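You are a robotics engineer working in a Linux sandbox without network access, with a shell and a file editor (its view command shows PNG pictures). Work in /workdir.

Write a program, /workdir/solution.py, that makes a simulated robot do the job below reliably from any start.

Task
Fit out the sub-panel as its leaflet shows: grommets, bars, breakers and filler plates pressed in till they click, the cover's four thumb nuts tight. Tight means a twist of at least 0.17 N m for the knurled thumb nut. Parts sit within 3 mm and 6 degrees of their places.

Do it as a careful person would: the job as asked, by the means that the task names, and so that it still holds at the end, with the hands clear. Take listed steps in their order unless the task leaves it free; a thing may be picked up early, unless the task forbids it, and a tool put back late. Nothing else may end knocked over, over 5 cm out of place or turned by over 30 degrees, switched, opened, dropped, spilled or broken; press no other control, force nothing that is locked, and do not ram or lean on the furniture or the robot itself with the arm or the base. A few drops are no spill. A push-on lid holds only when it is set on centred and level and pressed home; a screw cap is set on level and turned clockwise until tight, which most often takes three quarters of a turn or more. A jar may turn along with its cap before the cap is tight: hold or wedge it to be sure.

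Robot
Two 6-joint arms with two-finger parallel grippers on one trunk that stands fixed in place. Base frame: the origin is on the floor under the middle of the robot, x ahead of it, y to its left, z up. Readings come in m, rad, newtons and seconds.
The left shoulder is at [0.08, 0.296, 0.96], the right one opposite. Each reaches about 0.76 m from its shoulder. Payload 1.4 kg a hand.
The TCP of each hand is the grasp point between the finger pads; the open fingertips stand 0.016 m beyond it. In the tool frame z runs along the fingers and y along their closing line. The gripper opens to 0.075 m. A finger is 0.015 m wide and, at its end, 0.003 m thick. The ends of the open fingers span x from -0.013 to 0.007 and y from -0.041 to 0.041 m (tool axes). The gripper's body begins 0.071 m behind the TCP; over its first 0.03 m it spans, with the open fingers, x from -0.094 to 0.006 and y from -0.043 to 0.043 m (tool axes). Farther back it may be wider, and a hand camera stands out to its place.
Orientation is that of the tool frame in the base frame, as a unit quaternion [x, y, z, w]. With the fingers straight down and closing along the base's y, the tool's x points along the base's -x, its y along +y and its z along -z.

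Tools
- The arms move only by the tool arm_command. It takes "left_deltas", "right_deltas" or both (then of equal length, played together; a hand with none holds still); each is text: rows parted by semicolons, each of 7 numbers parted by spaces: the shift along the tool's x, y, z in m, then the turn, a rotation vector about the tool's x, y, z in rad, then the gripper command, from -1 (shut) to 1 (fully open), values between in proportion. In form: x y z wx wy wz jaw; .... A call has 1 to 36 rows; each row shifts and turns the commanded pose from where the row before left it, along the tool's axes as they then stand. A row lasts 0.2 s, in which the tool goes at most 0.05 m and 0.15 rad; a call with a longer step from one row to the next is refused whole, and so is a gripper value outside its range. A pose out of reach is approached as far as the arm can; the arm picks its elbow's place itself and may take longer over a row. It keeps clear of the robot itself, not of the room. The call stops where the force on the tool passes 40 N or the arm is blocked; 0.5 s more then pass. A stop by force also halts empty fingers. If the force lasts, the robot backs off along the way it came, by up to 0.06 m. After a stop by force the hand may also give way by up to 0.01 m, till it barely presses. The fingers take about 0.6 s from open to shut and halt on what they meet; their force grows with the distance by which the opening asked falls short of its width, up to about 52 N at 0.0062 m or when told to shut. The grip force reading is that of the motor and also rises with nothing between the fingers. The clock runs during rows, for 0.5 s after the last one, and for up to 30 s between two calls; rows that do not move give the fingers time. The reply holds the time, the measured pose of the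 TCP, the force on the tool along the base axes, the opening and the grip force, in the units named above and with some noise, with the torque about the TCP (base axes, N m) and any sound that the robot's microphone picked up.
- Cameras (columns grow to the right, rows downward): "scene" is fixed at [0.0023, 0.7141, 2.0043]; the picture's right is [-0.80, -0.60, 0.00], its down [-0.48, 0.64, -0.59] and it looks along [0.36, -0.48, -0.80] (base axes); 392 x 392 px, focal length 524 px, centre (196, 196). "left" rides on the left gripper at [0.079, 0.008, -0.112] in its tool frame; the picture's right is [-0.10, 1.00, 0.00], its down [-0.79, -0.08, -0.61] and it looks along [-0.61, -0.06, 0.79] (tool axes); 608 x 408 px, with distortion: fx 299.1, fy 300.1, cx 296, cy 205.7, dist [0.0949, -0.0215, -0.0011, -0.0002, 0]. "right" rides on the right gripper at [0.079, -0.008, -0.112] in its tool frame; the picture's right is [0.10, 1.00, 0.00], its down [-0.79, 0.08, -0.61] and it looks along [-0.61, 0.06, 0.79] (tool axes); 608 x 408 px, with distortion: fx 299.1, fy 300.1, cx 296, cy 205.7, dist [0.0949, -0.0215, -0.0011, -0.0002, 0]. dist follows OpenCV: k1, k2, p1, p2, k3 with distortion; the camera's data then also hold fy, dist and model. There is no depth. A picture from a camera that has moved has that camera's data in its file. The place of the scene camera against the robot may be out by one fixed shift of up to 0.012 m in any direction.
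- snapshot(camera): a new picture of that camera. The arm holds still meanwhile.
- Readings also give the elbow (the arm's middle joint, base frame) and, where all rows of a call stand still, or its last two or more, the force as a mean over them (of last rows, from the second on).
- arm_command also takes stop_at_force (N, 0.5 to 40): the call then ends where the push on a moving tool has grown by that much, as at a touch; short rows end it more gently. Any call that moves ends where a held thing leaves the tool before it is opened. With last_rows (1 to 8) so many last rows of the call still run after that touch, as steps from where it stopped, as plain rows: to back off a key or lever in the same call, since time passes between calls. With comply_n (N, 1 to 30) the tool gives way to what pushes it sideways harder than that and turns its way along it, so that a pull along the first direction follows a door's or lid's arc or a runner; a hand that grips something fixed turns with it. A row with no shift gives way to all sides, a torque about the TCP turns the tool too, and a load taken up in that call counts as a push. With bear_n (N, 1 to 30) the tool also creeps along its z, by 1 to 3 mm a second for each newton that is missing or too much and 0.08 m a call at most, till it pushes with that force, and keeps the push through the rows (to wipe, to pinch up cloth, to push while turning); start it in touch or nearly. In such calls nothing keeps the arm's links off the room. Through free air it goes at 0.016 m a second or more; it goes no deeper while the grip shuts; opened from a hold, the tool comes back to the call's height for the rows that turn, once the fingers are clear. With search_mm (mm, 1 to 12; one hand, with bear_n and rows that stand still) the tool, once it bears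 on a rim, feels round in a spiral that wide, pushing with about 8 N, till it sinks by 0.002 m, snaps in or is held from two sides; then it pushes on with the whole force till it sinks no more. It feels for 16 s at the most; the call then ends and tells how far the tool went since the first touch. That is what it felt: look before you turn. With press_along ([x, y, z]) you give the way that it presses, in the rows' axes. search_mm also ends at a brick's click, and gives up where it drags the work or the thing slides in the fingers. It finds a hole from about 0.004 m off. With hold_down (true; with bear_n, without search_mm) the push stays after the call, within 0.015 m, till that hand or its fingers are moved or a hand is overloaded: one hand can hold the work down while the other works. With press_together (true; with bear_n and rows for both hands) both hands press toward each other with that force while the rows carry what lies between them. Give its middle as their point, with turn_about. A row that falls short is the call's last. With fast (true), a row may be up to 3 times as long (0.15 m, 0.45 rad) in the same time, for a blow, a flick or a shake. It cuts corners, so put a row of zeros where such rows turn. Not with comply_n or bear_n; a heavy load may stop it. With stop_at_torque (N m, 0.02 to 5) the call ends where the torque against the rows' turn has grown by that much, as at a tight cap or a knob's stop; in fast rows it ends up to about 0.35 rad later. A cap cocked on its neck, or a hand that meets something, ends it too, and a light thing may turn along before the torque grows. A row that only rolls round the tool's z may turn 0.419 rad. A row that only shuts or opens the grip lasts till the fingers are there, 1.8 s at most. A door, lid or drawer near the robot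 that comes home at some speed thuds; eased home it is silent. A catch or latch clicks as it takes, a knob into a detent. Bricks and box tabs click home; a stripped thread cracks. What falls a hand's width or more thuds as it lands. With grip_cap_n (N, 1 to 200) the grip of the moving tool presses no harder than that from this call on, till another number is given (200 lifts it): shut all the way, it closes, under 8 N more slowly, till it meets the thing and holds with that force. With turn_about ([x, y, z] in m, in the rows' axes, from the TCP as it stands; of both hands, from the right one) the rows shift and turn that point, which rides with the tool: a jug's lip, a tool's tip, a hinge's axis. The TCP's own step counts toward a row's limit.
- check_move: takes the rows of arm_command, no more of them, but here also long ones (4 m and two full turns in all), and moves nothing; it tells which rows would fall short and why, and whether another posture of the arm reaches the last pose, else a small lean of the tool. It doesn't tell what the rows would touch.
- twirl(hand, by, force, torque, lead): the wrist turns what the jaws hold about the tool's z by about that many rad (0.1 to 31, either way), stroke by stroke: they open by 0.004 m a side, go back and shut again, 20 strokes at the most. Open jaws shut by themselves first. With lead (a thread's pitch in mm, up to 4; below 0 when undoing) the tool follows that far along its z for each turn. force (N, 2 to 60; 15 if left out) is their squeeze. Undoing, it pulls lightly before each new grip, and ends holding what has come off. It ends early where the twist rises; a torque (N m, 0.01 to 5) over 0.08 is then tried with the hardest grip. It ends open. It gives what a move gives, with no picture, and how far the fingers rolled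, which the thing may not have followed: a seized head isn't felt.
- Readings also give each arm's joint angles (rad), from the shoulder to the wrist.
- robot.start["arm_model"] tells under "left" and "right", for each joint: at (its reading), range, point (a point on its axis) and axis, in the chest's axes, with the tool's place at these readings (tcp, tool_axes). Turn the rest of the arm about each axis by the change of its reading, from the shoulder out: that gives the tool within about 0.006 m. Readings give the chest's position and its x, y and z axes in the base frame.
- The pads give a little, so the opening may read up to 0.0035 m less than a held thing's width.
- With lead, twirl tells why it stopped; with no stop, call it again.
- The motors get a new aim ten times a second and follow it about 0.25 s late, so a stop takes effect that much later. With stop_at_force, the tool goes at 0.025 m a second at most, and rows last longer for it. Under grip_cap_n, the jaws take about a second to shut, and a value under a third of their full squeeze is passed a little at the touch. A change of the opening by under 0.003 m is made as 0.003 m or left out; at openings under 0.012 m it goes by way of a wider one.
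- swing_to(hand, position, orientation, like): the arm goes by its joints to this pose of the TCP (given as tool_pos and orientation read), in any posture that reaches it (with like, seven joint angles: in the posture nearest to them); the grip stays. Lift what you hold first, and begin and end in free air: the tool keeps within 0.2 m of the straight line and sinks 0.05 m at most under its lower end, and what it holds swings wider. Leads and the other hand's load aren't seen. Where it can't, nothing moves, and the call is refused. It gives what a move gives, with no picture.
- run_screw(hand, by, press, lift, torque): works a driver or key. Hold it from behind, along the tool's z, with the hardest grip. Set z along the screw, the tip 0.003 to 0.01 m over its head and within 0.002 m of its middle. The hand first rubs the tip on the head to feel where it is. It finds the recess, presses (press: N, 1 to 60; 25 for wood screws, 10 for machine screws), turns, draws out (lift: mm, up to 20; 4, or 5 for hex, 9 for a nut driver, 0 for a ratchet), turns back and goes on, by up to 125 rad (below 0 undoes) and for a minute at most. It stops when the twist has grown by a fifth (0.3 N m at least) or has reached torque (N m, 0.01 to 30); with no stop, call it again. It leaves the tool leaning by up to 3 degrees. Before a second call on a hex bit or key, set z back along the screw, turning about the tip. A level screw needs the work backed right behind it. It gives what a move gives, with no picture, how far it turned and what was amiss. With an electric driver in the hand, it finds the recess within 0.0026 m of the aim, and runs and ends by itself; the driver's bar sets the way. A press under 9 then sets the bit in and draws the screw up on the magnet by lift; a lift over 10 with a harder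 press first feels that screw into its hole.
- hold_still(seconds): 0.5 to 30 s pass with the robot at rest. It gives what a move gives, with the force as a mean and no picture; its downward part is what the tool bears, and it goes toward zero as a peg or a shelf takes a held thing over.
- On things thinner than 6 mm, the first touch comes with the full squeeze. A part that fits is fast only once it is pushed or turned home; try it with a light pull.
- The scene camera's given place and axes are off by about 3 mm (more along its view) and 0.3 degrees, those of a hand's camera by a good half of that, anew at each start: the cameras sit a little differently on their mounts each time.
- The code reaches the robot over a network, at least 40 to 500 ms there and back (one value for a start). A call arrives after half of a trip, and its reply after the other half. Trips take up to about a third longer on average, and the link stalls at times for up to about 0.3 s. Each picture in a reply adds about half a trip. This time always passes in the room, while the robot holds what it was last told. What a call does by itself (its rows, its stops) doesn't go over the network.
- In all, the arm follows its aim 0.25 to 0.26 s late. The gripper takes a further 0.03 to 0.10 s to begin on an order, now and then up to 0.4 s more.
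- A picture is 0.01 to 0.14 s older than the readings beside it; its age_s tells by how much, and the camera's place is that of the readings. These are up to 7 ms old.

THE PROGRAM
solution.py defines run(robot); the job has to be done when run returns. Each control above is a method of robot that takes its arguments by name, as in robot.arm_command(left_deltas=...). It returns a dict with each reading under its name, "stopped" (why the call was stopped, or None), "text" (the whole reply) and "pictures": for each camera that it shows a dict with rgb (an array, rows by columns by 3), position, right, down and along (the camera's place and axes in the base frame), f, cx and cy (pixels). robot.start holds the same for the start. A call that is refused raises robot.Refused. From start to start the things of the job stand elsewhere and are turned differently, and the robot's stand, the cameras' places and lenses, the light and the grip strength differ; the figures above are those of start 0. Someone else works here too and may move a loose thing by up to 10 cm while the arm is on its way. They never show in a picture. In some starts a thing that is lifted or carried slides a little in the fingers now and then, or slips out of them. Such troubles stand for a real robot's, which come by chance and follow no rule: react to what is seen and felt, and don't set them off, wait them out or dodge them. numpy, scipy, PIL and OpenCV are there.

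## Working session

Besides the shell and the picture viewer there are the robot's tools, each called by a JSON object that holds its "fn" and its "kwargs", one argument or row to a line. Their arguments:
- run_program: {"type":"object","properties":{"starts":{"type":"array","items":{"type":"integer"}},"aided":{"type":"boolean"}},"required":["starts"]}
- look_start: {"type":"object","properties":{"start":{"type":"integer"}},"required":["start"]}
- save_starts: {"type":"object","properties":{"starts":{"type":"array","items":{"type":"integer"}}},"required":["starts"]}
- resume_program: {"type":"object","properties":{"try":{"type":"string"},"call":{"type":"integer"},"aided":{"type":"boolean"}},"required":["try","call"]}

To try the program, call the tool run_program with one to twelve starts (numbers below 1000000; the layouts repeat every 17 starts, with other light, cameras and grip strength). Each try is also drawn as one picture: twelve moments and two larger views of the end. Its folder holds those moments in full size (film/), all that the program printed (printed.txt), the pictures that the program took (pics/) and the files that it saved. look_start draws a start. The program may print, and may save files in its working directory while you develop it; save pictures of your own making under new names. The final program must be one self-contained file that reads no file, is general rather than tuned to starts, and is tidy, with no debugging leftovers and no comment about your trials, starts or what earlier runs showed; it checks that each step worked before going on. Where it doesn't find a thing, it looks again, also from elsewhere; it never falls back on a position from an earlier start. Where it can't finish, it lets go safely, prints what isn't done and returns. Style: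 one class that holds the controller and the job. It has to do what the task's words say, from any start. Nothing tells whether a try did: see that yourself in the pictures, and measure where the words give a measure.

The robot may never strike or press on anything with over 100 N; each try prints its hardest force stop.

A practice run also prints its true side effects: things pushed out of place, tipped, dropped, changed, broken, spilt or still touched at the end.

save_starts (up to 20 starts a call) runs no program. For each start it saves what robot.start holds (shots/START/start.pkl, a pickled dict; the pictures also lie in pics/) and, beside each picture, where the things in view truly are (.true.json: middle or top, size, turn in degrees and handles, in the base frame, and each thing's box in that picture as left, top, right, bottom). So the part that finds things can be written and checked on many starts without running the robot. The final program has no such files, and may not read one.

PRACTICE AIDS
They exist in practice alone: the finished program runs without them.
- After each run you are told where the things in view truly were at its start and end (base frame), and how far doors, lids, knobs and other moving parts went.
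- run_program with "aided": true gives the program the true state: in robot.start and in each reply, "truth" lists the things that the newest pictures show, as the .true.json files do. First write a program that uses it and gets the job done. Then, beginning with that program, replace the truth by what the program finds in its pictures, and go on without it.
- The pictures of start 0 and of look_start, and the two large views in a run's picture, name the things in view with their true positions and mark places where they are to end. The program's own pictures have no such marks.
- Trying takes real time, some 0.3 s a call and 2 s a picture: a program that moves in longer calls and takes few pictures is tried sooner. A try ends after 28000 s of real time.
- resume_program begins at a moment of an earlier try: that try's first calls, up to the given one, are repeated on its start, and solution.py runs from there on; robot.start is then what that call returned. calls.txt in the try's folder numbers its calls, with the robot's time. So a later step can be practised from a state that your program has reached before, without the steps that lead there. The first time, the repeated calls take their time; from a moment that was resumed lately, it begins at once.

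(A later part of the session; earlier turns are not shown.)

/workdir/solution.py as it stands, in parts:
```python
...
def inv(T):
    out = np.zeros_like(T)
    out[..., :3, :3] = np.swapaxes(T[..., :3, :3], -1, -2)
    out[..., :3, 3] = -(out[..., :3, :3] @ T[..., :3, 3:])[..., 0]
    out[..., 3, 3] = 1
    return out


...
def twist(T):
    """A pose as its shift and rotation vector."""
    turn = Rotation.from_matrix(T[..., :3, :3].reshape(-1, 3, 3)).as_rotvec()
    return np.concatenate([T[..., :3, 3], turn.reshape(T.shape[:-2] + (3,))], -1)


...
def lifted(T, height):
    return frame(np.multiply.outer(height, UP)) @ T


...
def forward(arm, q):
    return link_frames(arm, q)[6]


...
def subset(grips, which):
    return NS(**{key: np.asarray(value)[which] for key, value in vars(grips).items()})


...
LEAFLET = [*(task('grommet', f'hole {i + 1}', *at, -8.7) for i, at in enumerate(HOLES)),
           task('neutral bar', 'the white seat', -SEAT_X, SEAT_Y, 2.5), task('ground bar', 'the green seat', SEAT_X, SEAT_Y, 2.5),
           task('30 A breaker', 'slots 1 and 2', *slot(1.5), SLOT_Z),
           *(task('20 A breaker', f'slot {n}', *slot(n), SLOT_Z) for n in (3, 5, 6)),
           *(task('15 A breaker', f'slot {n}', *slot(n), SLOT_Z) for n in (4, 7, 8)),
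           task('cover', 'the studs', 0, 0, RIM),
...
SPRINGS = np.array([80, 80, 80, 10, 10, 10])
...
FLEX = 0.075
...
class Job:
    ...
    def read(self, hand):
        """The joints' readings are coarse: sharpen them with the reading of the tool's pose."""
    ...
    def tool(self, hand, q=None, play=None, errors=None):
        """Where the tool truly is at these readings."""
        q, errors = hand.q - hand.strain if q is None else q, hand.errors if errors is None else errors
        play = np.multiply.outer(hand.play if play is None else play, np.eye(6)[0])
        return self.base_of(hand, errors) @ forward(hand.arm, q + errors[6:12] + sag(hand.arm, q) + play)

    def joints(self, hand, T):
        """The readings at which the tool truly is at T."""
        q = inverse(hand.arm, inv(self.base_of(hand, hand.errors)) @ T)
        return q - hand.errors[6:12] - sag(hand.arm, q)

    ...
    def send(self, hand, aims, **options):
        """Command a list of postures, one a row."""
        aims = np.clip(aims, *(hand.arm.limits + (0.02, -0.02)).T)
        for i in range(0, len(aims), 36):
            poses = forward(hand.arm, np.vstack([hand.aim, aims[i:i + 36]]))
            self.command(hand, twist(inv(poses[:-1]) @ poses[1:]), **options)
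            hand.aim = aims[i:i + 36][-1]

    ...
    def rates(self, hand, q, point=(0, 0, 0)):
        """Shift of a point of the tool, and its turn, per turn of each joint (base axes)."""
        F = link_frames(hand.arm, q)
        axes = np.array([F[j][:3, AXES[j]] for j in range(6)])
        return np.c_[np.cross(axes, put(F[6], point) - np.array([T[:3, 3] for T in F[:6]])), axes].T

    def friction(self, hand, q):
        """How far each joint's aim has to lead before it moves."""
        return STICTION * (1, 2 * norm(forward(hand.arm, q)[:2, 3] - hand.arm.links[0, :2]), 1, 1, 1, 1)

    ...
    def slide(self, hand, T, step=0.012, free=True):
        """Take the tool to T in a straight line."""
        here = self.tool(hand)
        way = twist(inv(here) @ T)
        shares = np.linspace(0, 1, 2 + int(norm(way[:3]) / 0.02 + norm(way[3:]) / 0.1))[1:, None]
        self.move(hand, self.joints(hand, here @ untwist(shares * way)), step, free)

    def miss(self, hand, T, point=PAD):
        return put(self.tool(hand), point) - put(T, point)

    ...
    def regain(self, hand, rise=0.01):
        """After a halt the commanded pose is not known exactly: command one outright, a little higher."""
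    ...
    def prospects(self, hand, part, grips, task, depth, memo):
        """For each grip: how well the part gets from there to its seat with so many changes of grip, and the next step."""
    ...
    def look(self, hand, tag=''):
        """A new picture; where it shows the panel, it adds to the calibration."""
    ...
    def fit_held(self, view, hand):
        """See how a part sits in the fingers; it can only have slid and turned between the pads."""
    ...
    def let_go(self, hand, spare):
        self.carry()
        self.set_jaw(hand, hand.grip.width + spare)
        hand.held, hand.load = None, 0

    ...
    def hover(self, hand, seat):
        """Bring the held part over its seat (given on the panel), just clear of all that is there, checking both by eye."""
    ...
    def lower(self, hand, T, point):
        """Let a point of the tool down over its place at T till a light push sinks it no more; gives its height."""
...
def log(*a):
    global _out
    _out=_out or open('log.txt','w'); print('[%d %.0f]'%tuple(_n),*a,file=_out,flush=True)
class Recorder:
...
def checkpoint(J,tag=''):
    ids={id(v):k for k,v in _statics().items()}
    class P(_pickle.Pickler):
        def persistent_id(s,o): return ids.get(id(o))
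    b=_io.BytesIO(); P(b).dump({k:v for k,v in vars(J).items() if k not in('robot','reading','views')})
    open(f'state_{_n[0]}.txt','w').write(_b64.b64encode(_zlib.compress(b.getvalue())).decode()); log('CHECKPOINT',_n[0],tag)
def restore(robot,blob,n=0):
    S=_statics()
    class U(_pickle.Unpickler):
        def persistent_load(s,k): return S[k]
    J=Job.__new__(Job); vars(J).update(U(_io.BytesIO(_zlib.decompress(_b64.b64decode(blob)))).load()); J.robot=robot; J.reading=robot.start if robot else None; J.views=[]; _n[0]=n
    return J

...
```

```bash
cd /workdir; cat src/i_act.py src/j_seat.py; cat tools/x3.py tools/dbg.py tools/build.py tools/lg tools/show.py
```

```text
    # ------------------------------------------------------------ looking

    def survey(self):
        """Look over the table with both hands, calibrate the arms on the panel and find the parts."""
        views = []
        for hand in self.hands:
            self.fit_mount(self.view_of(hand, self.robot.start['pictures'][hand.name]))
        for hand in self.hands:
            hand.jaw = -1
            self.move(hand, [self.home(hand)])
        for hand in self.hands:
            for heading, reach, height, lean in SURVEY:
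                heading = np.radians(heading) * hand.side
                at = 0.06 + reach * np.cos(heading), 0.3 * hand.side + reach * np.sin(heading), height
                self.move(hand, [self.joints(hand, aimed(at, heading, np.radians(lean)))])
                views.append(self.snapshot(hand))
            self.move(hand, [self.home(hand)])
        for view in views:
            found = self.spot_panel(view)
            if found:
                self.panel = view.pose @ found.T
                self.sight_panel(view, found)
        self.calibrate()
        self.sightings = []
        for view in views:
            self.check_panel(self.locate(view))
        self.calibrate()
        for view in views:
            view.suits = rate_paints(self.locate(view))
        self.find_parts(views)
        self.area = ConvexHull(np.vstack([put(T, model.corners)[:, :2] for model, T in self.scene()[1:]])).equations

    def check_panel(self, view):
        back = inv(view.pose)
        others = [(model, back @ T) for model, T in self.scene()[2:]]
        found = fit(view, PANEL, back @ self.panel, others)
        if found and found.score > 0.45 and found.count > 250:
            self.sight_panel(view, found)
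        return found

    def look(self, hand, tag=''):
        """A new picture; where it shows the panel, it adds to the calibration."""
        self.carry()
        view, count = self.snapshot(hand), len(self.sightings)
        found = self.check_panel(view)
        if len(self.sightings) > count:
            off = twist(inv(self.panel) @ view.pose @ found.T)  #dbg
            self.calibrate()
            self.locate(view)
            self.carry()
            log(f'   panel {found.score:.2f} {found.count}', (off * 1000).round(1), (twist(inv(self.panel) @ view.pose @ found.T) * 1000).round(1))  #dbg
        keep(self, view, tag)  #dbg
        return view

    def carry(self):
        for hand in self.hands:
            if hand.held:
                hand.held.pose = self.tool(hand) @ inv(hand.grip.tool)

    def fit_held(self, view, hand):
        """See how a part sits in the fingers; it can only have slid and turned between the pads."""
        part, mount = hand.held, self.camera_mount(hand)
        others = hand_shapes(hand.width, inv(mount), PALM) + self.around(view, part.pose, part)
        prior = stiffness((0.003, 0.0004, 0.003), (0.01, 0.07, 0.01), hand.grip.tool @ frame(PAD))
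        found = seek(view, part.kind.model, inv(hand.grip.tool @ mount), others, prior)
        if found:
            log(f'   held {found.score:.2f} {found.count}', (twist(inv(hand.grip.tool @ frame(PAD)) @ inv(mount @ found.T) @ frame(PAD)) * 1000).round(1))  #dbg
        if found and found.score > 0.3:
            hand.grip.tool = inv(mount @ found.T)
            self.carry()
            return True
        return False

    # ------------------------------------------------------------ taking, handing over and standing a part

    def close_on(self, hand, part, grip):
        self.set_jaw(hand, 0)
        log(f'   closed {hand.width * 1000:.1f} of {grip.width * 1000:.1f}', self.reading[hand.name + '_grip_force'])  #dbg
        if not -0.004 < hand.width - grip.width < 0.003:
            return False
        hand.held, hand.grip = part, NS(**vars(grip))
        return True

    def let_go(self, hand, spare):
        self.carry()
        self.set_jaw(hand, hand.grip.width + spare)
        hand.held, hand.load = None, 0

    def pick(self, plan):
        hand, part, grip = plan.hand, plan.part, plan.grip
        part.pose, hand.jaw = plan.pose, min(1, 2 * (grip.width + 0.01) / FULL_OPENING - 1)
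        self.rest(self.other(hand))
        self.travel(hand, self.joints(hand, lifted(part.pose @ grip.tool, 0.05)))
        self.recheck(self.look(hand, 'pick'), part)
        T = part.pose @ grip.tool
        above = lifted(T, put(part.pose, part.kind.model.corners)[:, Z].max() + 0.011 - put(T, PAD)[Z])
        self.slide(hand, above)
        self.settle(hand, above, 0.0015)
        self.slide(hand, T)
        self.settle(hand, T, 0.0013, tries=4)
        closed = self.close_on(hand, part, grip)
        if not closed:
            self.set_jaw(hand, grip.width + 0.01)
        hand.load = part.kind.weight * closed
        self.slide(hand, lifted(T, 0.05))
        return closed and self.fit_held(self.look(hand, 'held'), hand)

    def hand_over(self, hand, step):
        taker, part, grip = self.other(hand), hand.held, step.grip
        self.rest(taker)
        self.travel(hand, self.joints(hand, step.pose @ hand.grip.tool))
        self.carry()
        taker.jaw, back = min(1, 2 * (grip.width + 0.012) / FULL_OPENING - 1), frame((0, 0, -0.05))
        self.travel(taker, self.joints(taker, part.pose @ grip.tool @ back))
        view = self.look(taker, 'offer')
        others = hand_shapes(hand.width, inv(view.pose) @ self.tool(hand), PALM)
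        found = seek(view, part.kind.model, inv(view.pose) @ part.pose, others, stiffness(0.003, 0.025, frame(part.kind.middle)))
        log(f'   offered {found.score:.2f} {found.count}', (twist(inv(part.pose) @ view.pose @ found.T) * 1000).round(1))  #dbg
        T = (view.pose @ found.T if found and found.score > 0.3 else part.pose) @ grip.tool
        near = T @ frame((0, 0, -0.02))
        self.slide(taker, near)
        self.settle(taker, near, 0.0015)
        self.slide(taker, T)
        self.settle(taker, T, 0.0012, tries=5)
        if not self.close_on(taker, part, grip):
            self.set_jaw(taker, grip.width + 0.012)
            self.slide(taker, T @ back)
            return False
        self.let_go(hand, 0.012)
        self.slide(hand, self.tool(hand) @ frame((0, 0, -0.06)))
        self.rest(hand)
        return self.fit_held(self.look(taker, 'taken'), taker)

    def stand(self, hand, step):
        T = step.pose @ hand.grip.tool
        self.rest(self.other(hand))
        self.travel(hand, self.joints(hand, lifted(T, 0.05)))
        self.slide(hand, lifted(T, 0.005))
        self.settle(hand, lifted(T, 0.005), 0.002)
        self.slide(hand, lifted(T, -0.003), 0.004, free=False)
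        part = hand.held
        self.let_go(hand, 0.01)
        part.pose = flat_poses(twist(part.pose)[[0, 1, 5]], TABLE_Z)
        self.slide(hand, lifted(T, 0.05))
        self.recheck(self.look(hand, 'stood'), part)

    def bring(self, task):
        """Get a part for a task into a hand, held so that it can be seated; gives the hand and the seat."""
        for _ in range(6):
            hand = next((hand for hand in self.hands if hand.held), None)
            if hand is None:
                for depth in range(3):
                    plan = max([self.best_pick(part, task, depth) for part in self.parts
                                if part.kind is task.kind and not hasattr(part, 'task')], key=lambda plan: plan.value, default=NS(value=0))
                    if plan.value > 0.3 * 0.4 ** depth:
                        break
                if not plan.value:
                    return None
                log(f'pick {task.kind.name} {plan.hand.name} depth {depth} value {plan.value:.2f} then {plan.step.how}', put(plan.pose, task.kind.middle).round(3))  #dbg
                self.pick(plan)
                continue
            memo = {}
            for depth in range(3):
                (value,), (step,) = self.prospects(hand, hand.held, subset(hand.grip, None), task, depth, memo)
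                if value > 0.2 * 0.4 ** depth:
                    break
            log(f'{step.how} {hand.name} depth {depth} value {value:.2f}')  #dbg
            if step.how == 'seat':
                return hand, inv(self.panel) @ step.pose
            self.hand_over(hand, step) if step.how == 'hand over' else self.stand(hand, step)


    # ------------------------------------------------------------ seating a part

    def hover(self, hand, seat):
        """Bring the held part over its seat (given on the panel), just clear of all that is there, checking both by eye."""
        part, heights = hand.held, np.arange(0.1, 0.012, -0.002)
        room = gaps(self.scene(part)[1:], put(lifted(self.panel @ seat, heights), part.kind.skin)).min(1)
        height = heights[np.cumprod(room > 0.006).sum() - 1]
        self.rest(self.other(hand))
        self.travel(hand, self.joints(hand, lifted(self.panel @ seat @ hand.grip.tool, height + 0.02)))
        for _ in range(2):
            self.fit_held(self.look(hand, 'hover'), hand)
            self.settle(hand, lifted(self.panel @ seat @ hand.grip.tool, height), 0.001, inv(hand.grip.tool)[:3, 3])

    def lower(self, hand, T, point):
        """Let a point of the tool down over its place at T till a light push sinks it no more; gives its height."""
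        lowest, stalls, trace = self.miss(hand, T, point)[Z], 0, []
        while stalls < 4 and lowest > -0.006:
            if stalls < 2:
                self.correct(hand, lifted(T, self.miss(hand, T, point)[Z] - 0.003 - 0.002 * stalls), point, 0, False)
            else:
                self.press(hand, T, 1.2 * (stalls - 1), point)
            height = self.miss(hand, T, point)[Z]
            lowest, stalls = (height, 0) if height < lowest - 0.001 else (lowest, stalls + 1)
            trace.append(('*' if stalls > 2 else '') + ' '.join(map(str, (self.panel[:3, :3].T @ self.miss(hand, T, point) * 1000).round(1))) + ' |')  #dbg
        log('   down', len(trace), *trace[-9:])  #dbg
        return lowest

    def push_home(self, hand, seat):
        """Feel the held part into its seat and press ever harder till it clicks."""
        self.hover(hand, seat)
        T, point, self.clicked = self.panel @ seat @ hand.grip.tool, inv(hand.grip.tool)[:3, 3], False
        def st(t): log('  ', t, (self.panel[:3, :3].T @ self.miss(hand, T, point) * 1000).round(1), np.degrees(twist(inv(self.panel @ seat) @ self.tool(hand) @ inv(hand.grip.tool))[3:]).round(1), 'F', hand.force, self.clicked)  #dbg
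        for offset in NUDGES:
            aim = frame(self.panel[:3, :2] @ offset) @ T
            if offset.any():
                self.settle(hand, lifted(aim, self.miss(hand, T, point)[Z] + 0.006), 0.0008, point)
            if self.lower(hand, aim, point) < 0.011:
                for force in range(5, 32, 4):
                    if hand.astray or self.press(hand, aim, force, point) < force:
                        self.bear(hand, min(force + 1, 30))
                    st(f'press {force} {hand.astray}')  #dbg
                    if self.clicked or force > 10 and self.miss(hand, T, point)[Z] > 0.0085:
                        break
            self.regain(hand, 0) if hand.astray else self.press(hand, aim, 0, point)
            st('relaxed')  #dbg
            if self.clicked:
                break
            self.fit_held(self.look(hand, 'stuck'), hand)
            T, point = self.panel @ seat @ hand.grip.tool, inv(hand.grip.tool)[:3, 3]
        part = hand.held
        self.let_go(hand, 0.006)
        self.slide(hand, lifted(self.tool(hand), 0.05))
        part.pose = self.panel @ seat
        self.look(hand, 'left')
        return self.clicked

    def lay_cover(self, hand, seat):
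        self.hover(hand, seat)
        T, point = self.panel @ seat @ hand.grip.tool, inv(hand.grip.tool)[:3, 3]
        log('   load', hand.force, hand.moment, (hand.bias * 1000).round())
        other = self.other(hand)
        for side in (0.19, 0.1):
            self.travel(other, self.joints(other, aimed(put(self.panel, (-other.side * 0.2, -side, 0.16)), -other.side * 0.7, 0.3)))
            self.look(other, 'aside')
        for offset in NUDGES:
            aim = frame(self.panel[:3, :2] @ offset) @ T
            if offset.any():
                self.settle(hand, lifted(aim, self.miss(hand, T, point)[Z] + 0.006), 0.0008, point)
            height = self.lower(hand, aim, point)
            self.look(other, 'aside')
            if height < 0.004:
                break
        part = hand.held
        self.let_go(hand, 0.012)
        self.slide(hand, lifted(self.tool(hand), 0.05))
        part.pose = self.panel @ seat
        self.look(hand, 'left')
        return height < 0.004
def trial(robot,tasks,J=None):
    if J is None: J=Job(Recorder(robot)); J.survey()
    n=0
    for tk in [LEAFLET[i] for i in tasks]:
        checkpoint(J,tk.place)
        try:
            r=J.bring(tk)
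            if r:
                part=r[0].held; checkpoint(J,'brought'); log('RESULT',tk.kind.name,tk.place,(J.lay_cover if tk.kind.name=='cover' else J.push_home)(*r)); part.task=tk
            else: log('RESULT none',tk.place)
        except Setback as e:
            log('SETBACK',e); n+=1
            for h in J.hands:
                if h.astray: J.regain(h)
            if n>1 or any(h.held for h in J.hands): return
    for h in J.hands: J.rest(h)
    checkpoint(J,'end')
import pickle as _pickle, time as _time
np.set_printoptions(suppress=True,linewidth=200)
_out=None; _rec=None; _n=[0,0.0]
def log(*a):
    global _out
    _out=_out or open('log.txt','w'); print('[%d %.0f]'%tuple(_n),*a,file=_out,flush=True)
class Recorder:
    def __init__(s,robot):
        s.r=robot; s.Refused=robot.Refused; s.start=robot.start; s.f=open('rec.pkl','wb'); s.keep('start',{},robot.start)
    def keep(s,name,k,r):
        _pickle.dump((name,k,{a:({c:{x:y for x,y in p.items() if x!='rgb'} for c,p in b.items()} if a=='pictures' else b) for a,b in r.items()}),s.f); s.f.flush()
        _n[1]=r.get('time',_n[1])
    def __getattr__(s,name):
        def call(**k):
            r=getattr(s.r,name)(**k); _n[0]+=1; s.keep(name,k,r); return r
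        return call
_views=[]
def keep(J,view,tag):
    name=lambda p:p.kind.name
    _pickle.dump(dict(call=_n[0],tag=tag,hand=view.hand.name,pose=view.pose,f=view.f,centre=view.centre,rgb=cv2.imencode('.png',view.rgb)[1],valid=np.packbits(view.valid),whole=np.packbits(view.whole),panel=J.panel,
        parts=[(name(p),p.pose) for p in J.parts],mount=J.camera_mount(view.hand),hands=[(h.name,J.tool(h),h.width,[i for i,p in enumerate(J.parts) if p is h.held]) for h in J.hands]),open('views.pkl','ab'))
    log('   view',len(_views),tag); _views.append(0)
import io as _io, base64 as _b64, zlib as _zlib
def _statics():
    out={}
    for n,k in KINDS.items():
        out['k'+n]=k
        for i,r in enumerate(k.rests): out['r%d'%i+n]=r
    for i,t in enumerate(LEAFLET): out['t%d'%i]=t
    return out
def checkpoint(J,tag=''):
    ids={id(v):k for k,v in _statics().items()}
    class P(_pickle.Pickler):
        def persistent_id(s,o): return ids.get(id(o))
    b=_io.BytesIO(); P(b).dump({k:v for k,v in vars(J).items() if k not in('robot','reading','views')})
    open(f'state_{_n[0]}.txt','w').write(_b64.b64encode(_zlib.compress(b.getvalue())).decode()); log('CHECKPOINT',_n[0],tag)
def restore(robot,blob,n=0):
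    S=_statics()
    class U(_pickle.Unpickler):
        def persistent_load(s,k): return S[k]
    J=Job.__new__(Job); vars(J).update(U(_io.BytesIO(_zlib.decompress(_b64.b64decode(blob)))).load()); J.robot=robot; J.reading=robot.start if robot else None; J.views=[]; _n[0]=n
    return J
import glob,sys,re
src=''.join(open(f).read() for f in sorted(glob.glob('/workdir/src/[a-y]_*.py')))
if __name__=='__main__':
    tail=open(sys.argv[1]).read() if len(sys.argv)>1 else ''
    open('/workdir/solution.py','w').write(src+'\n'+open('/workdir/tools/dbg.py').read()+'\n'+tail)
#!/bin/bash
# lg RUN [exclude regex]
grep -v "found\|${2:-zzzz}" /workdir/runs/$1*/log.txt | cut -d']' -f2- | cut -c1-${W:-190} | tr -s ' ' | sed 's/\[ /[/g; s/ \]/]/g'
# show.py run '[view numbers]' scale cols [crop half-size w,h] [marks]
from dev import *
V=kept(sys.argv[1]); idx=eval(sys.argv[2]); sc=float(sys.argv[3]); w,h=eval(sys.argv[5])[:2] if len(sys.argv)>5 else (304,204); c=(eval(sys.argv[5])+(0,0))[2:4] if len(sys.argv)>5 else (0,0)
idx=[i for i,v in enumerate(V) if v.tag in idx.split(',')] if isinstance(idx,str) else list(idx)
sheet([overlay(V[i],sc,(304-c[0]-w,204-c[1]-h,304-c[0]+w,204-c[1]+h),marks=len(sys.argv)<7) for i in idx],int(sys.argv[4]),labels=[f'{i} {V[i].tag}' for i in idx])
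```

```bash
cd /workdir; ls runs | tail -12; grep -n "CHECKPOINT\|RESULT\|SETBACK" runs/023_start*/log.txt | cut -c1-150; ls runs/023_start6 | head -30; cat tools/dev.py; cat tools/k1.py tools/k2.py
```

```text
015_start8
016_start8
017_start8
018_start0
019_start8
020_start8
021_start10
021_start6
021_start8
022_start8
023_start10
023_start6
runs/023_start10/log.txt:19:[24 25] CHECKPOINT 24 slots 1 and 2
runs/023_start10/log.txt:41:[47 80] CHECKPOINT 47 brought
runs/023_start10/log.txt:60:[79 126] RESULT 30 A breaker slots 1 and 2 True
runs/023_start10/log.txt:61:[79 126] CHECKPOINT 79 slot 3
runs/023_start10/log.txt:97:[110 233] CHECKPOINT 110 brought
runs/023_start10/log.txt:118:[172 308] RESULT 20 A breaker slot 3 True
runs/023_start10/log.txt:119:[172 308] CHECKPOINT 172 the studs
runs/023_start10/log.txt:155:[215 392] CHECKPOINT 215 brought
runs/023_start10/log.txt:182:[279 461] RESULT cover the studs True
runs/023_start10/log.txt:183:[279 461] CHECKPOINT 279 slot 9
runs/023_start10/log.txt:195:[287 475] CHECKPOINT 287 brought
runs/023_start10/log.txt:206:[321 522] SETBACK stopped in row 10 (left hand): the arm was blocked; the commanded pose is now the measured one
runs/023_start6/log.txt:20:[24 25] CHECKPOINT 24 slots 1 and 2
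runs/023_start6/log.txt:42:[45 73] CHECKPOINT 45 brought
runs/023_start6/log.txt:63:[78 116] RESULT 30 A breaker slots 1 and 2 True
runs/023_start6/log.txt:64:[78 116] CHECKPOINT 78 slot 3
runs/023_start6/log.txt:77:[93 142] CHECKPOINT 93 brought
runs/023_start6/log.txt:116:[202 271] RESULT 20 A breaker slot 3 True
runs/023_start6/log.txt:117:[202 271] CHECKPOINT 202 the studs
runs/023_start6/log.txt:153:[246 344] CHECKPOINT 246 brought
runs/023_start6/log.txt:176:[308 413] RESULT cover the studs True
runs/023_start6/log.txt:177:[308 413] CHECKPOINT 308 slot 9
runs/023_start6/log.txt:189:[317 427] CHECKPOINT 317 brought
runs/023_start6/log.txt:202:[342 463] SETBACK stopped in row 10 (left hand): the arm was blocked; the commanded pose is now the measured one
calls.txt
film
film.png
log.txt
pics
printed.txt
rec.pkl
solution.py
state_202.txt
state_24.txt
state_246.txt
state_308.txt
state_317.txt
state_45.txt
state_78.txt
state_93.txt
views.pkl
import pickle, glob, sys, time
import build,os
open('/tmp/all.py','w').write(build.src); exec(compile(build.src,'/tmp/all.py','exec'))
np.set_printoptions(suppress=True,linewidth=200)
def log(*a):
    if os.environ.get('V'): print(*a)
def draw(v, items, scale=2, crop=None, gamma=1):
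    im = cv2.resize((255*(v.rgb/255.)**gamma).astype(np.uint8), None, fx=scale, fy=scale, interpolation=cv2.INTER_CUBIC)
    for uv, col in items:
        for p in uv: cv2.circle(im, tuple(int(x) for x in np.round(((p + 0.5) * scale - 0.5) * 8)), 6, col, -1, cv2.LINE_AA, 3)
    if crop is not None: 
        c=[int(max(0,x)*scale) for x in crop]; im = im[c[1]:c[3], c[0]:c[2]]
    return np.ascontiguousarray(cv2.rotate(im, cv2.ROTATE_180)[..., ::-1])
def sheet(ims,cols,out='/tmp/m.png',labels=None):
    H=max(i.shape[0] for i in ims);W=max(i.shape[1] for i in ims)
    ims=[cv2.copyMakeBorder(i,0,H-i.shape[0],0,W-i.shape[1],0) for i in ims]
    for i,l in zip(ims,labels or []): cv2.putText(i,str(l),(3,13),0,0.42,(0,255,255),1)
    while len(ims)%cols: ims.append(np.zeros_like(ims[0]))
    cv2.imwrite(out,np.vstack([np.hstack(ims[i:i+cols]) for i in range(0,len(ims),cols)]))
def tcp(last,h): return frame(last[h+'_tool_pos'],Rotation.from_quat(last[h+'_orientation']).as_rotvec())
def records(run,pics=False):
    out=[]; f=open(f'/workdir/runs/{run}/rec.pkl','rb')
    while True:
        try: out.append(pickle.load(f))
        except (EOFError,pickle.UnpicklingError): break
    if pics:
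        files={c:sorted(glob.glob(f'/workdir/runs/{run}/pics/*_{c}.png'),key=lambda f:int(f.split('/')[-1].split('_')[0])) for c in('left','right','scene')}
        for i,r in enumerate(out):
            for c,p in r[2].get('pictures',{}).items():
                p['file']=files[c].pop(0)
                if pics==True or i==0: load(p)
    return out
def load(p):
    if 'rgb' not in p: p['rgb']=cv2.imread(p['file'])[...,::-1]
    return p
def topmap(J,hi=(),k=420):
    im=np.full((int(0.62*k),int(1.3*k),3),(150,180,200),np.uint8); px=lambda P:np.c_[(0.62-P[:,1])*k,(0.8-P[:,0])*k]
    for m,T in J.scene()[1:]:
        for s in sorted(m.solids,key=lambda s:put(T,s.pts)[:,2].max()):
            cv2.fillConvexPoly(im,cv2.convexHull((px(put(T,s.pts))*8).astype(np.int32)),list(PAINTS.values())[s.paint][::-1],cv2.LINE_AA,3)
    for P in hi: cv2.circle(im,tuple(px(P[None])[0].astype(int)),5,(255,0,255),-1)
    for h in J.hands: cv2.circle(im,tuple(px(np.array([[0.06,0.3*h.side]]))[0].astype(int)),int(0.67*k),(0,0,0),1)
    return im
def keep(*a): pass
def kept(run):
    out=[]; f=open(glob.glob(f'/workdir/runs/{run}*/views.pkl')[0],'rb')
    while True:
        try: out.append(NS(**pickle.load(f)))
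        except (EOFError,pickle.UnpicklingError): return out
def opened(v):
    if v.rgb.ndim<3:
        v.rgb=cv2.imdecode(v.rgb,1); H,W=v.rgb.shape[:2]; v.size=np.array([W,H]); v.log=np.log(cv2.GaussianBlur(v.rgb.astype(np.float32),(0,0),0.8)+20)
        v.valid,v.whole=[np.unpackbits(a)[:H*W].reshape(H,W)>0 for a in(v.valid,v.whole)]
    return v
def overlay(v,scale=1,crop=None,gamma=0.7,marks=True):
    opened(v); b=inv(v.pose); things=[(PANEL,b@v.panel)]+[(KINDS[n].model,b@T) for n,T in v.parts]; hs=[x for n,T,w,_ in v.hands for x in hand_shapes(w,b@T,PALM)]
    items=[(outline(v,m,T,[t for t in things if t[1] is not T]+hs).uv[::2 if scale<2 else 1],(0,255,0) if m is PANEL else (255,0,255)) for m,T in things] if marks else []
    return draw(v,items,scale,crop,gamma)
# collect close sightings of parts from kept views -> /tmp/close_<run>.pkl
from dev import *
def context(v,i):
    b=inv(v.pose); held=[(n,T,w) for n,T,w,k in v.hands if i in k]
    others=[(TABLE,b@frame((0,0,TABLE_Z-0.012))),(PANEL,b@v.panel)]+[(KINDS[n].model,b@T) for j,(n,T) in enumerate(v.parts) if j!=i and norm(T[:3,3]-v.parts[i][1][:3,3])<0.16]+[x for n,T,w,_ in v.hands for x in hand_shapes(w,b@T,PALM)]
    return others,held
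if __name__=='__main__':
  for run in sys.argv[2:]:
    V=kept(run); out=[]; last={}; t=time.time()
    for vi,v in enumerate(V):
        for i,(n,T) in enumerate(v.parts):
            k=KINDS[n]; C=inv(v.pose)@T; P=put(C,k.middle)
            if sys.argv[1] not in n or norm(P)>0.21+k.radius*(n=='cover') or (np.abs(pixels(opened(v),P)-v.size/2)>v.size/2).any(): continue
            if i in last and norm(twist(inv(last[i])@C)*(1,1,1,.1,.1,.1))<0.015: continue
            last[i]=C; others,held=context(v,i)
            f=seek(v,k.model,C,others,stiffness(0.004,0.03,frame(k.middle)))
            if 'breaker' in n:
                g=seek(v,k.model,C@about(Z,np.pi),others,stiffness(0.004,0.03,frame(k.middle)))
                if f and g and g.score*g.count**0.3>f.score*f.count**0.3: print('flip',run,vi,i,'%.2f %d > %.2f %d'%(g.score,g.count,f.score,f.count)); f=g
            if f and f.count>min(60,len(k.model.marks)/10): out.append(NS(run=run,vi=vi,i=i,kind=n,T=f.T,score=f.score,count=f.count,held=bool(held)))
    print(run,len(out),np.percentile([o.score for o in out],[10,50,90]).round(2),'%.0fs'%(time.time()-t)); pickle.dump(out,open(f'/tmp/close_{sys.argv[1]}_{run}.pkl','wb'))
from k1 import *
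import tune as TU
def load(name):
    its=[o for f in glob.glob(f'/tmp/close_{name}_*.pkl') for o in pickle.load(open(f,'rb'))]; C={}
    for o in its:
        if o.run not in C: C[o.run]=kept(o.run)
    return its,C
def ready(its,C):
    for o in its: o.v=opened(C[o.run][o.vi]); o.others=context(o.v,o.i)[0]; o.T0=o.T; o.prior=stiffness(0.004,0.03,frame(KINDS[o.kind].middle))
    return its
def pics(its,shapes,k=4,r=75):
    ims=[]
    for o in its:
        f=fit(o.v,shapes(o.kind),o.T,o.others,o.prior,(1.5,)); uv=f.marks.uv.mean(0).clip(r,o.v.size-r)
        ims.append(draw(o.v,[(f.marks.uv[f.good>0.5],(0,255,0)),(f.marks.uv[f.good<=0.5],(255,0,0))],k,(uv[0]-r,uv[1]-r,uv[0]+r,uv[1]+r),0.7))
    sheet(ims,3,labels=['%s %d %.2f'%(o.run,o.vi,o.score) for o in its])
if __name__=='__main__':
    name=sys.argv[1]; its,C=load(name); its=ready(sorted([o for o in its if o.score>0.4],key=lambda o:-o.count*o.score/norm(o.T[:3,3]))[:110],C)
    P=TU.tune(name,its,sys.argv[2].split(','),(3,2.5,2,2,1.5,1.5))
    pics(its[::len(its)//6][:6],lambda k:TU.FN[k][1](P))
```

```bash
cd /workdir; for s in 6 10; do awk '/RESULT cover/{f=1} f' runs/023_start$s/log.txt | cut -c1-220 | tr -s ' '; done; tail -5 runs/023_start6/calls.txt | cut -c1-200
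```

```text
[308 413] RESULT cover the studs True
[308 413] CHECKPOINT 308 slot 9
[308 413] pick filler plate left depth 0 value 0.64 then seat [0.404 0.249 0.75 ]
[308 413] travel right way 1 room 5 ends [16. 16.]
[309 417] travel left way 1 room 5 ends [16. 16.]
[311 420] view 28 pick
[311 420] recheck 0.55 134 [ 0.7 -0.9 -1.6] [ -0. 0. -32.]
[313 423] settle 1.5/-0 0.3/0 [-0. -0.3 0.5]
[314 424] settle 0.4/-0 [-0.3 -0.1 -0. ]
[315 425] closed 10.6 of 9.4 59.6
[317 427] view 29 held
[317 427] held 0.40 99 [-1.1 -0.3 -0.2 1. 2.5 -2.2]
[317 427] seat left depth 0 value 0.90
[317 427] CHECKPOINT 317 brought
[317 427] travel left way 3 room 5 ends [16. 16.]
[319 431] view 30 hover
[319 431] held 0.70 100 [ 1.5 -0.3 -2.7 2. 14.2 -2.3]
[327 442] settle 1.8/20 1.3/-3 3.1/-4 1.7/-3 1.6/-1 1.9/-1 3.0/1 3.1/3 [-0.1 -1.6 2.3]
[328 442] view 31 hover
[328 442] held 0.64 99 [ 0.5 -0.1 -1. -0. 5.9 -1.3]
[329 443] settle 1.8/2 0.8/1 [-0.7 -0.3 0.8]
[336 451] down 7 1.1 -0.7 10.6 | 2.2 0.1 10.5 | 1.7 -0.2 4.5 | 1.6 -0.2 4.4 | 3.1 1.1 4.2 | *0.8 -1.3 4.6 | *0.9 -1.0 4.6 |
[337 452] press 5 False [ 1.3 -0.9 4.6] [-0. -0.3 -0.1] F [-2.5 3.8 5.6] False
[338 454] press 9 False [ 2.1 -0.8 5.4] [-0.2 -0.2 -0.3] F [-2.1 1.9 9.7] False
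[339 456] press 13 False [ 1.7 -0.2 3.6] [-0. -0.2 -0.1] F [-1.6 2.5 14. ] False
[341 460] press 17 True [ 2. 0.4 -1. ] [ 1.4 -2. -0.2] F [ 1.6 -0.5 19.2] False
[342 463] SETBACK stopped in row 10 (left hand): the arm was blocked; the commanded pose is now the measured one
[343 463] regain [ -1. -10. -9. 9. 1. 1.] None
[279 461] RESULT cover the studs True
[279 461] CHECKPOINT 279 slot 9
[279 461] pick filler plate left depth 0 value 0.60 then seat [0.531 0.486 0.75 ]
[279 461] travel right way 1 room 5 ends [16. 16.]
[280 465] travel left way 1 room 5 ends [16. 16.]
[282 469] view 30 pick
[282 469] recheck 0.63 114 [-1.2 0.6 -0.3] [ 0. 0. 39.]
[283 471] settle 0.5/-0 [-0.5 -0.1 -0.5]
[284 472] settle 1.3/-0 [-0.5 -1.2 -0.3]
[285 473] closed 10.6 of 9.4 51.0
[287 475] view 31 held
[287 475] held 0.44 95 [-0.4 0. -1.8 0.2 34.6 0.8]
[287 475] seat left depth 0 value 0.88
[287 475] CHECKPOINT 287 brought
[287 475] travel left way 3 room 5 ends [16. 16.]
[289 480] view 32 hover
[289 480] held 0.58 97 [ 0.8 0. -1.5 -0.8 6. -0.6]
[297 489] settle 3.3/23 1.3/-2 1.3/-1 1.3/-2 1.3/-2 1.3/-2 3.0/-1 2.5/-1 [ 1.3 0.3 -1.1]
[298 489] view 33 hover
[298 489] held 0.65 96 [ 0.2 0. -1.3 0. -17.1 0.4]
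[306 500] settle 2.0/-2 2.8/-1 2.2/-0 2.8/-2 1.6/-2 2.4/-0 1.3/0 1.8/-1 [-0.8 2.8 -2.7]
[317 514] down 11 1.4 2.5 7.9 | 1.3 2.3 8.0 | 2.2 3.1 6.2 | 1.4 2.3 5.8 | 1.5 2.2 4.7 | 1.0 2.8 5.3 | 1.5 2.7 4.5 | *0.6 1.1 4.6 | *0.8 1.0 4.5 |
[318 516] press 5 False [1.3 1.2 5.1] [ 0.2 -0.1 -0.1] F [ 0.5 -0.9 6.6] False
[319 517] press 9 False [2.3 1.6 4.6] [ 0.2 -0.3 -0.2] F [ 0.5 0.6 10.8] False
[321 522] SETBACK stopped in row 10 (left hand): the arm was blocked; the commanded pose is now the measured one
[322 523] regain [-1. -8. -9. 4. -4. 0.] None
339 455.6 s arm_command
340 456.9 s arm_command
341 459.5 s arm_command
342 462.6 s arm_command
343 463.4 s swing_to
```

```bash
cd /workdir; cat > tools/res.py <<'E'
# res.py RUN CALL FILE : build solution.py that restores the checkpoint and then runs FILE's go(robot,J)
import sys,glob,subprocess
run,call,f=sys.argv[1:4]
blob=open(glob.glob(f'/workdir/runs/{run}*/state_{call}.txt')[0]).read()
open('/tmp/x.py','w').write(open('/workdir/tools/x3.py').read()+'\n'+open(f).read()+f'\nBLOB="{blob}"\ndef run(robot):\n    J=restore(Recorder(robot),BLOB,{call}); go(robot,J)\n')
subprocess.run(['python3','/workdir/tools/build.py','/tmp/x.py'])
E
cat > /tmp/e1.py <<'E'
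def thrust(self,hand,T,force,point):
    q = self.joints(hand, lifted(T, self.miss(hand, T, point)[Z]))
    push = -force * self.rates(hand, q, point)[Z] / SPRINGS
    shares=np.r_[np.linspace(0,1,11)[1:],1,1,1,np.linspace(1,0,8)[1:]][:,None]
    aims=q + hand.bias + (1 + FLEX) * shares * push + self.friction(hand, q) * np.tanh(shares*push / 0.004)
    log('lead',twist(inv(forward(hand.arm,q))@forward(hand.arm,aims[10])).round(3), (aims[10]-hand.arm.limits[:,0]).round(2),(hand.arm.limits[:,1]-aims[10]).round(2))
    hand.strain=np.zeros(6)
    self.send(hand,aims)
def go(robot,J):
    self=J; hand=J.hands[0]; seat=LEAFLET[17].seat
    (value,), (step,) = self.prospects(hand, hand.held, subset(hand.grip, None), LEAFLET[17], 0, {}); seat=inv(J.panel)@step.pose
    self.hover(hand, seat)
    T, point, self.clicked = self.panel @ seat @ hand.grip.tool, inv(hand.grip.tool)[:3, 3], False
    def st(t): log('  ', t, (self.panel[:3, :3].T @ self.miss(hand, T, point) * 1000).round(1), np.degrees(twist(inv(self.panel @ seat) @ self.tool(hand) @ inv(hand.grip.tool))[3:]).round(1), 'F', hand.force, self.clicked)
    self.lower(hand,T,point)
    checkpoint(J,'lowered')
    for F in (12,16,20,24,28,32,36):
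        try: thrust(J,hand,T,F,point)
        except Setback as e: log('SETBACK',e); J.regain(hand,0)
        st(f'thrust {F}')
        J.fit_held(J.look(hand,'t'),hand); T, point = self.panel @ seat @ hand.grip.tool, inv(hand.grip.tool)[:3, 3]
        st('refit')
    part=hand.held; J.let_go(hand,0.006); J.slide(hand,lifted(J.tool(hand),0.05)); part.task=LEAFLET[17]; J.look(hand,'left'); checkpoint(J,'end')
E
python3 tools/res.py 023_start6 317 /tmp/e1.py; ls -la solution.py
```

```text
-rw-r--r-- 1 agent agent 107560 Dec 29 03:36 solution.py
```

{"fn": "resume_program", "kwargs": {
  "try": "023_start6",
  "call": 317
}}

```text
start 6: the program ran to its end; ended at 483 s after 38 calls; force stops 0; side effects: none; picture: runs/024_start6/film.png
truly, at the start (base frame, m): panel cover middle [0.368, -0.357, 0.751], turned 13.0 degrees; cable grommet middle [0.32, 0.493, 0.75], turned 137.0 degrees; cable grommet middle [0.289, -0.171, 0.75], turned 81.0 degrees; cable grommet middle [0.204, 0.077, 0.75], turned -67.0 degrees; neutral bar middle [0.323, 0.344, 0.748], turned 103.0 degrees; ground bar middle [0.421, 0.469, 0.748], turned 134.0 degrees; twenty amp breaker middle [0.506, 0.194, 0.777], turned -121.0 degrees; fifteen amp breaker middle [0.482, 0.257, 0.777], turned -95.0 degrees; fifteen amp breaker middle [0.527, 0.34, 0.752], turned -112.0 degrees; twenty amp breaker middle [0.529, 0.443, 0.752], turned -160.0 degrees; fifteen amp breaker middle [0.242, 0.015, 0.752], turned 56.0 degrees; twenty amp breaker middle [0.285, 0.192, 0.752], turned 32.0 degrees; thirty amp breaker middle [0.408, 0.349, 0.766], turned 82.0 degrees; knurled thumb nut middle [0.287, -0.036, 0.747], turned 99.0 degrees; knurled thumb nut middle [0.202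, -0.048, 0.747], turned -14.0 degrees; knurled thumb nut middle [0.256, 0.101, 0.747], turned 64.0 degrees
truly, at the end (base frame, m): panel cover middle [0.419, -0.03, 0.835], turned -90.0 degrees; cable grommet middle [0.289, -0.171, 0.75], turned 81.0 degrees; cable grommet middle [0.204, 0.077, 0.75], turned -67.0 degrees; neutral bar middle [0.323, 0.344, 0.748], turned 103.0 degrees; twenty amp breaker middle [0.438, 0.036, 0.81], turned -89.0 degrees; fifteen amp breaker middle [0.474, 0.219, 0.752], turned -114.0 degrees; fifteen amp breaker middle [0.527, 0.34, 0.752], turned -112.0 degrees; twenty amp breaker middle [0.529, 0.443, 0.752], turned -160.0 degrees; fifteen amp breaker middle [0.242, 0.015, 0.752], turned 56.0 degrees; twenty amp breaker middle [0.285, 0.192, 0.752], turned 32.0 degrees; thirty amp breaker middle [0.438, 0.075, 0.81], turned -90.0 degrees; knurled thumb nut middle [0.287, -0.036, 0.747], turned 99.0 degrees; knurled thumb nut middle [0.209, -0.148, 0.747], turned 167.0 degrees; knurled thumb nut middle [0.202, -0.048, 0.747], turned -14.0 degrees; knurled thumb nut middle [0.256, 0.101, 0.747], turned 64.0 degrees; filler plate middle [0.236, 0.312, 0.749], turned 29.0 degrees
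```

```bash
cd /workdir; ls runs | tail -2; tools/lg 024
```

```text
023_start6
024_start6
 travel left way 3 room 5 ends [16. 16.]
 view 0 hover
 held 0.61 100 [1.3 -0.3 -2.4 2.1 12.2 -1.4]
 settle 2.3/15 2.9/4 1.7/0 1.1/-0 0.6/-0 [-0.4 -0.4 -0.2]
 view 1 hover
 held 0.60 100 [0.7 -0.1 -1.2 0.1 9.6 -1.8]
 settle 1.2/-1 1.1/-2 1.1/-2 0.2/-3 0.3/1 [-0.2 0.2 1.1]
 down 7 -0.6 -0.4 10.9 | -1.0 -0.6 6.4 | -0.7 -0.5 4.2 | 0.3 0.2 3.9 | 2.0 1.5 4.3 | *1.9 1.5 4.3 | *2.0 1.5 4.9 |
 CHECKPOINT 335 lowered
 lead [0.079 0.034 0.034 -0.116 0.211 0.117] [2.08 2.59 1.02 2.39 1.1 1.24] [3.52 1.01 2. 0.68 1.97 2.88]
 thrust 12 [1.4 -0.4 2.4] [0.1 -0.2 0.1] F [-2.6 4.2 0.1] False
 view 2 t
 held 0.24 87 [-2.2 0. -0.3 0.1 39.4 0.]
 refit [1.4 -0.4 2.4] [0.1 -0.2 0.1] F [-2.6 4.2 0.1] False
 lead [0.102 0.047 0.04 -0.153 0.277 0.15] [2.08 2.62 1.04 2.42 1.12 1.24] [3.52 0.97 1.98 0.66 1.95 2.88]
 thrust 16 [1.2 -0.5 -1.] [-0.1 -0.1 0.1] F [1.1 0.5 -1.2] False
 view 3 t
 held 0.21 70 [-3.1 -0. -1.6 0.1 14.8 -0.1]
 refit [1.2 -0.5 -1.] [-0.1 -0.1 0.1] F [1.1 0.5 -1.2] False
 lead [0.124 0.062 0.044 -0.191 0.344 0.18] [2.08 2.65 1.07 2.44 1.15 1.24] [3.52 0.94 1.95 0.63 1.92 2.88]
 thrust 20 [-0.1 -0.6 -1.5] [0. 0.1 0.1] F [-1.6 4.7 -1.2] False
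 view 4 t
 held 0.21 79 [1. 0. 0.7 0. -7.3 0.]
 refit [-0.1 -0.6 -1.5] [0. 0.1 0.1] F [-1.6 4.7 -1.2] False
 lead [0.146 0.076 0.046 -0.23 0.41 0.209] [2.08 2.68 1.09 2.47 1.17 1.24] [3.52 0.91 1.93 0.6 1.9 2.88]
 thrust 24 [0.9 0. -1.9] [0.3 -0.1 -0.2] F [0.6 -0.7 1.] False
 view 5 t
 held 0.22 66 [-3.4 -0. -1.5 0. 42.7 -0.1]
 refit [0.9 0. -1.9] [0.3 -0.1 -0.2] F [0.6 -0.7 1.] False
 lead [0.167 0.091 0.048 -0.27 0.477 0.237] [2.08 2.71 1.1 2.5 1.19 1.24] [3.52 0.88 1.91 0.57 1.88 2.88]
 SETBACK stopped in row 12 (left hand): the arm was blocked; the commanded pose is now the measured one
 regain [-1. 1. 1. -2. -0. 2.] None
 thrust 28 [0.6 3. -2.5] [1.1 -0.1 0.2] F [-1.6 3.1 0.] False
 view 6 t
 held 0.23 65 [-3.3 0. -1.2 -0.2 35.8 0.]
 refit [0.6 3. -2.5] [1.1 -0.1 0.2] F [-1.6 3.1 0.] False
 lead [0.187 0.106 0.047 -0.311 0.544 0.263] [2.08 2.74 1.12 2.53 1.22 1.24] [3.52 0.85 1.9 0.54 1.85 2.88]
 SETBACK stopped in row 11 (left hand): the arm was blocked; the commanded pose is now the measured one
 regain [-1. -3. 9. -2. 0. 1.] None
 thrust 32 [1. 3.9 -3.] [0.8 -0. 0.4] F [1.6 -2.7 -0.1] False
 view 7 t
 held 0.20 67 [-3. 0. -0.9 -0.2 18.5 0.2]
 refit [1. 3.9 -3.] [0.8 -0. 0.4] F [1.6 -2.7 -0.1] False
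 lead [0.206 0.122 0.045 -0.353 0.611 0.287] [2.08 2.77 1.14 2.56 1.24 1.24] [3.52 0.83 1.88 0.51 1.83 2.88]
 SETBACK stopped in row 10 (left hand): the arm was blocked; the commanded pose is now the measured one
 regain [2. -0. 0. -0. -1. -0.] None
 thrust 36 [-6.4 7.6 -33.8] [-0.5 1. 1.1] F [0.5 -1.1 -0.4] False
 view 8 t
 refit [-6.4 7.6 -33.8] [-0.5 1. 1.1] F [0.5 -1.1 -0.4] False
 view 9 left
 CHECKPOINT 355 end
```

```bash
cd /workdir/tools; python3 show.py 024 '[1,2,3,7,8,9]' 2.5 3 '(110,90,0,30)' x
```

```text
(no output)
```

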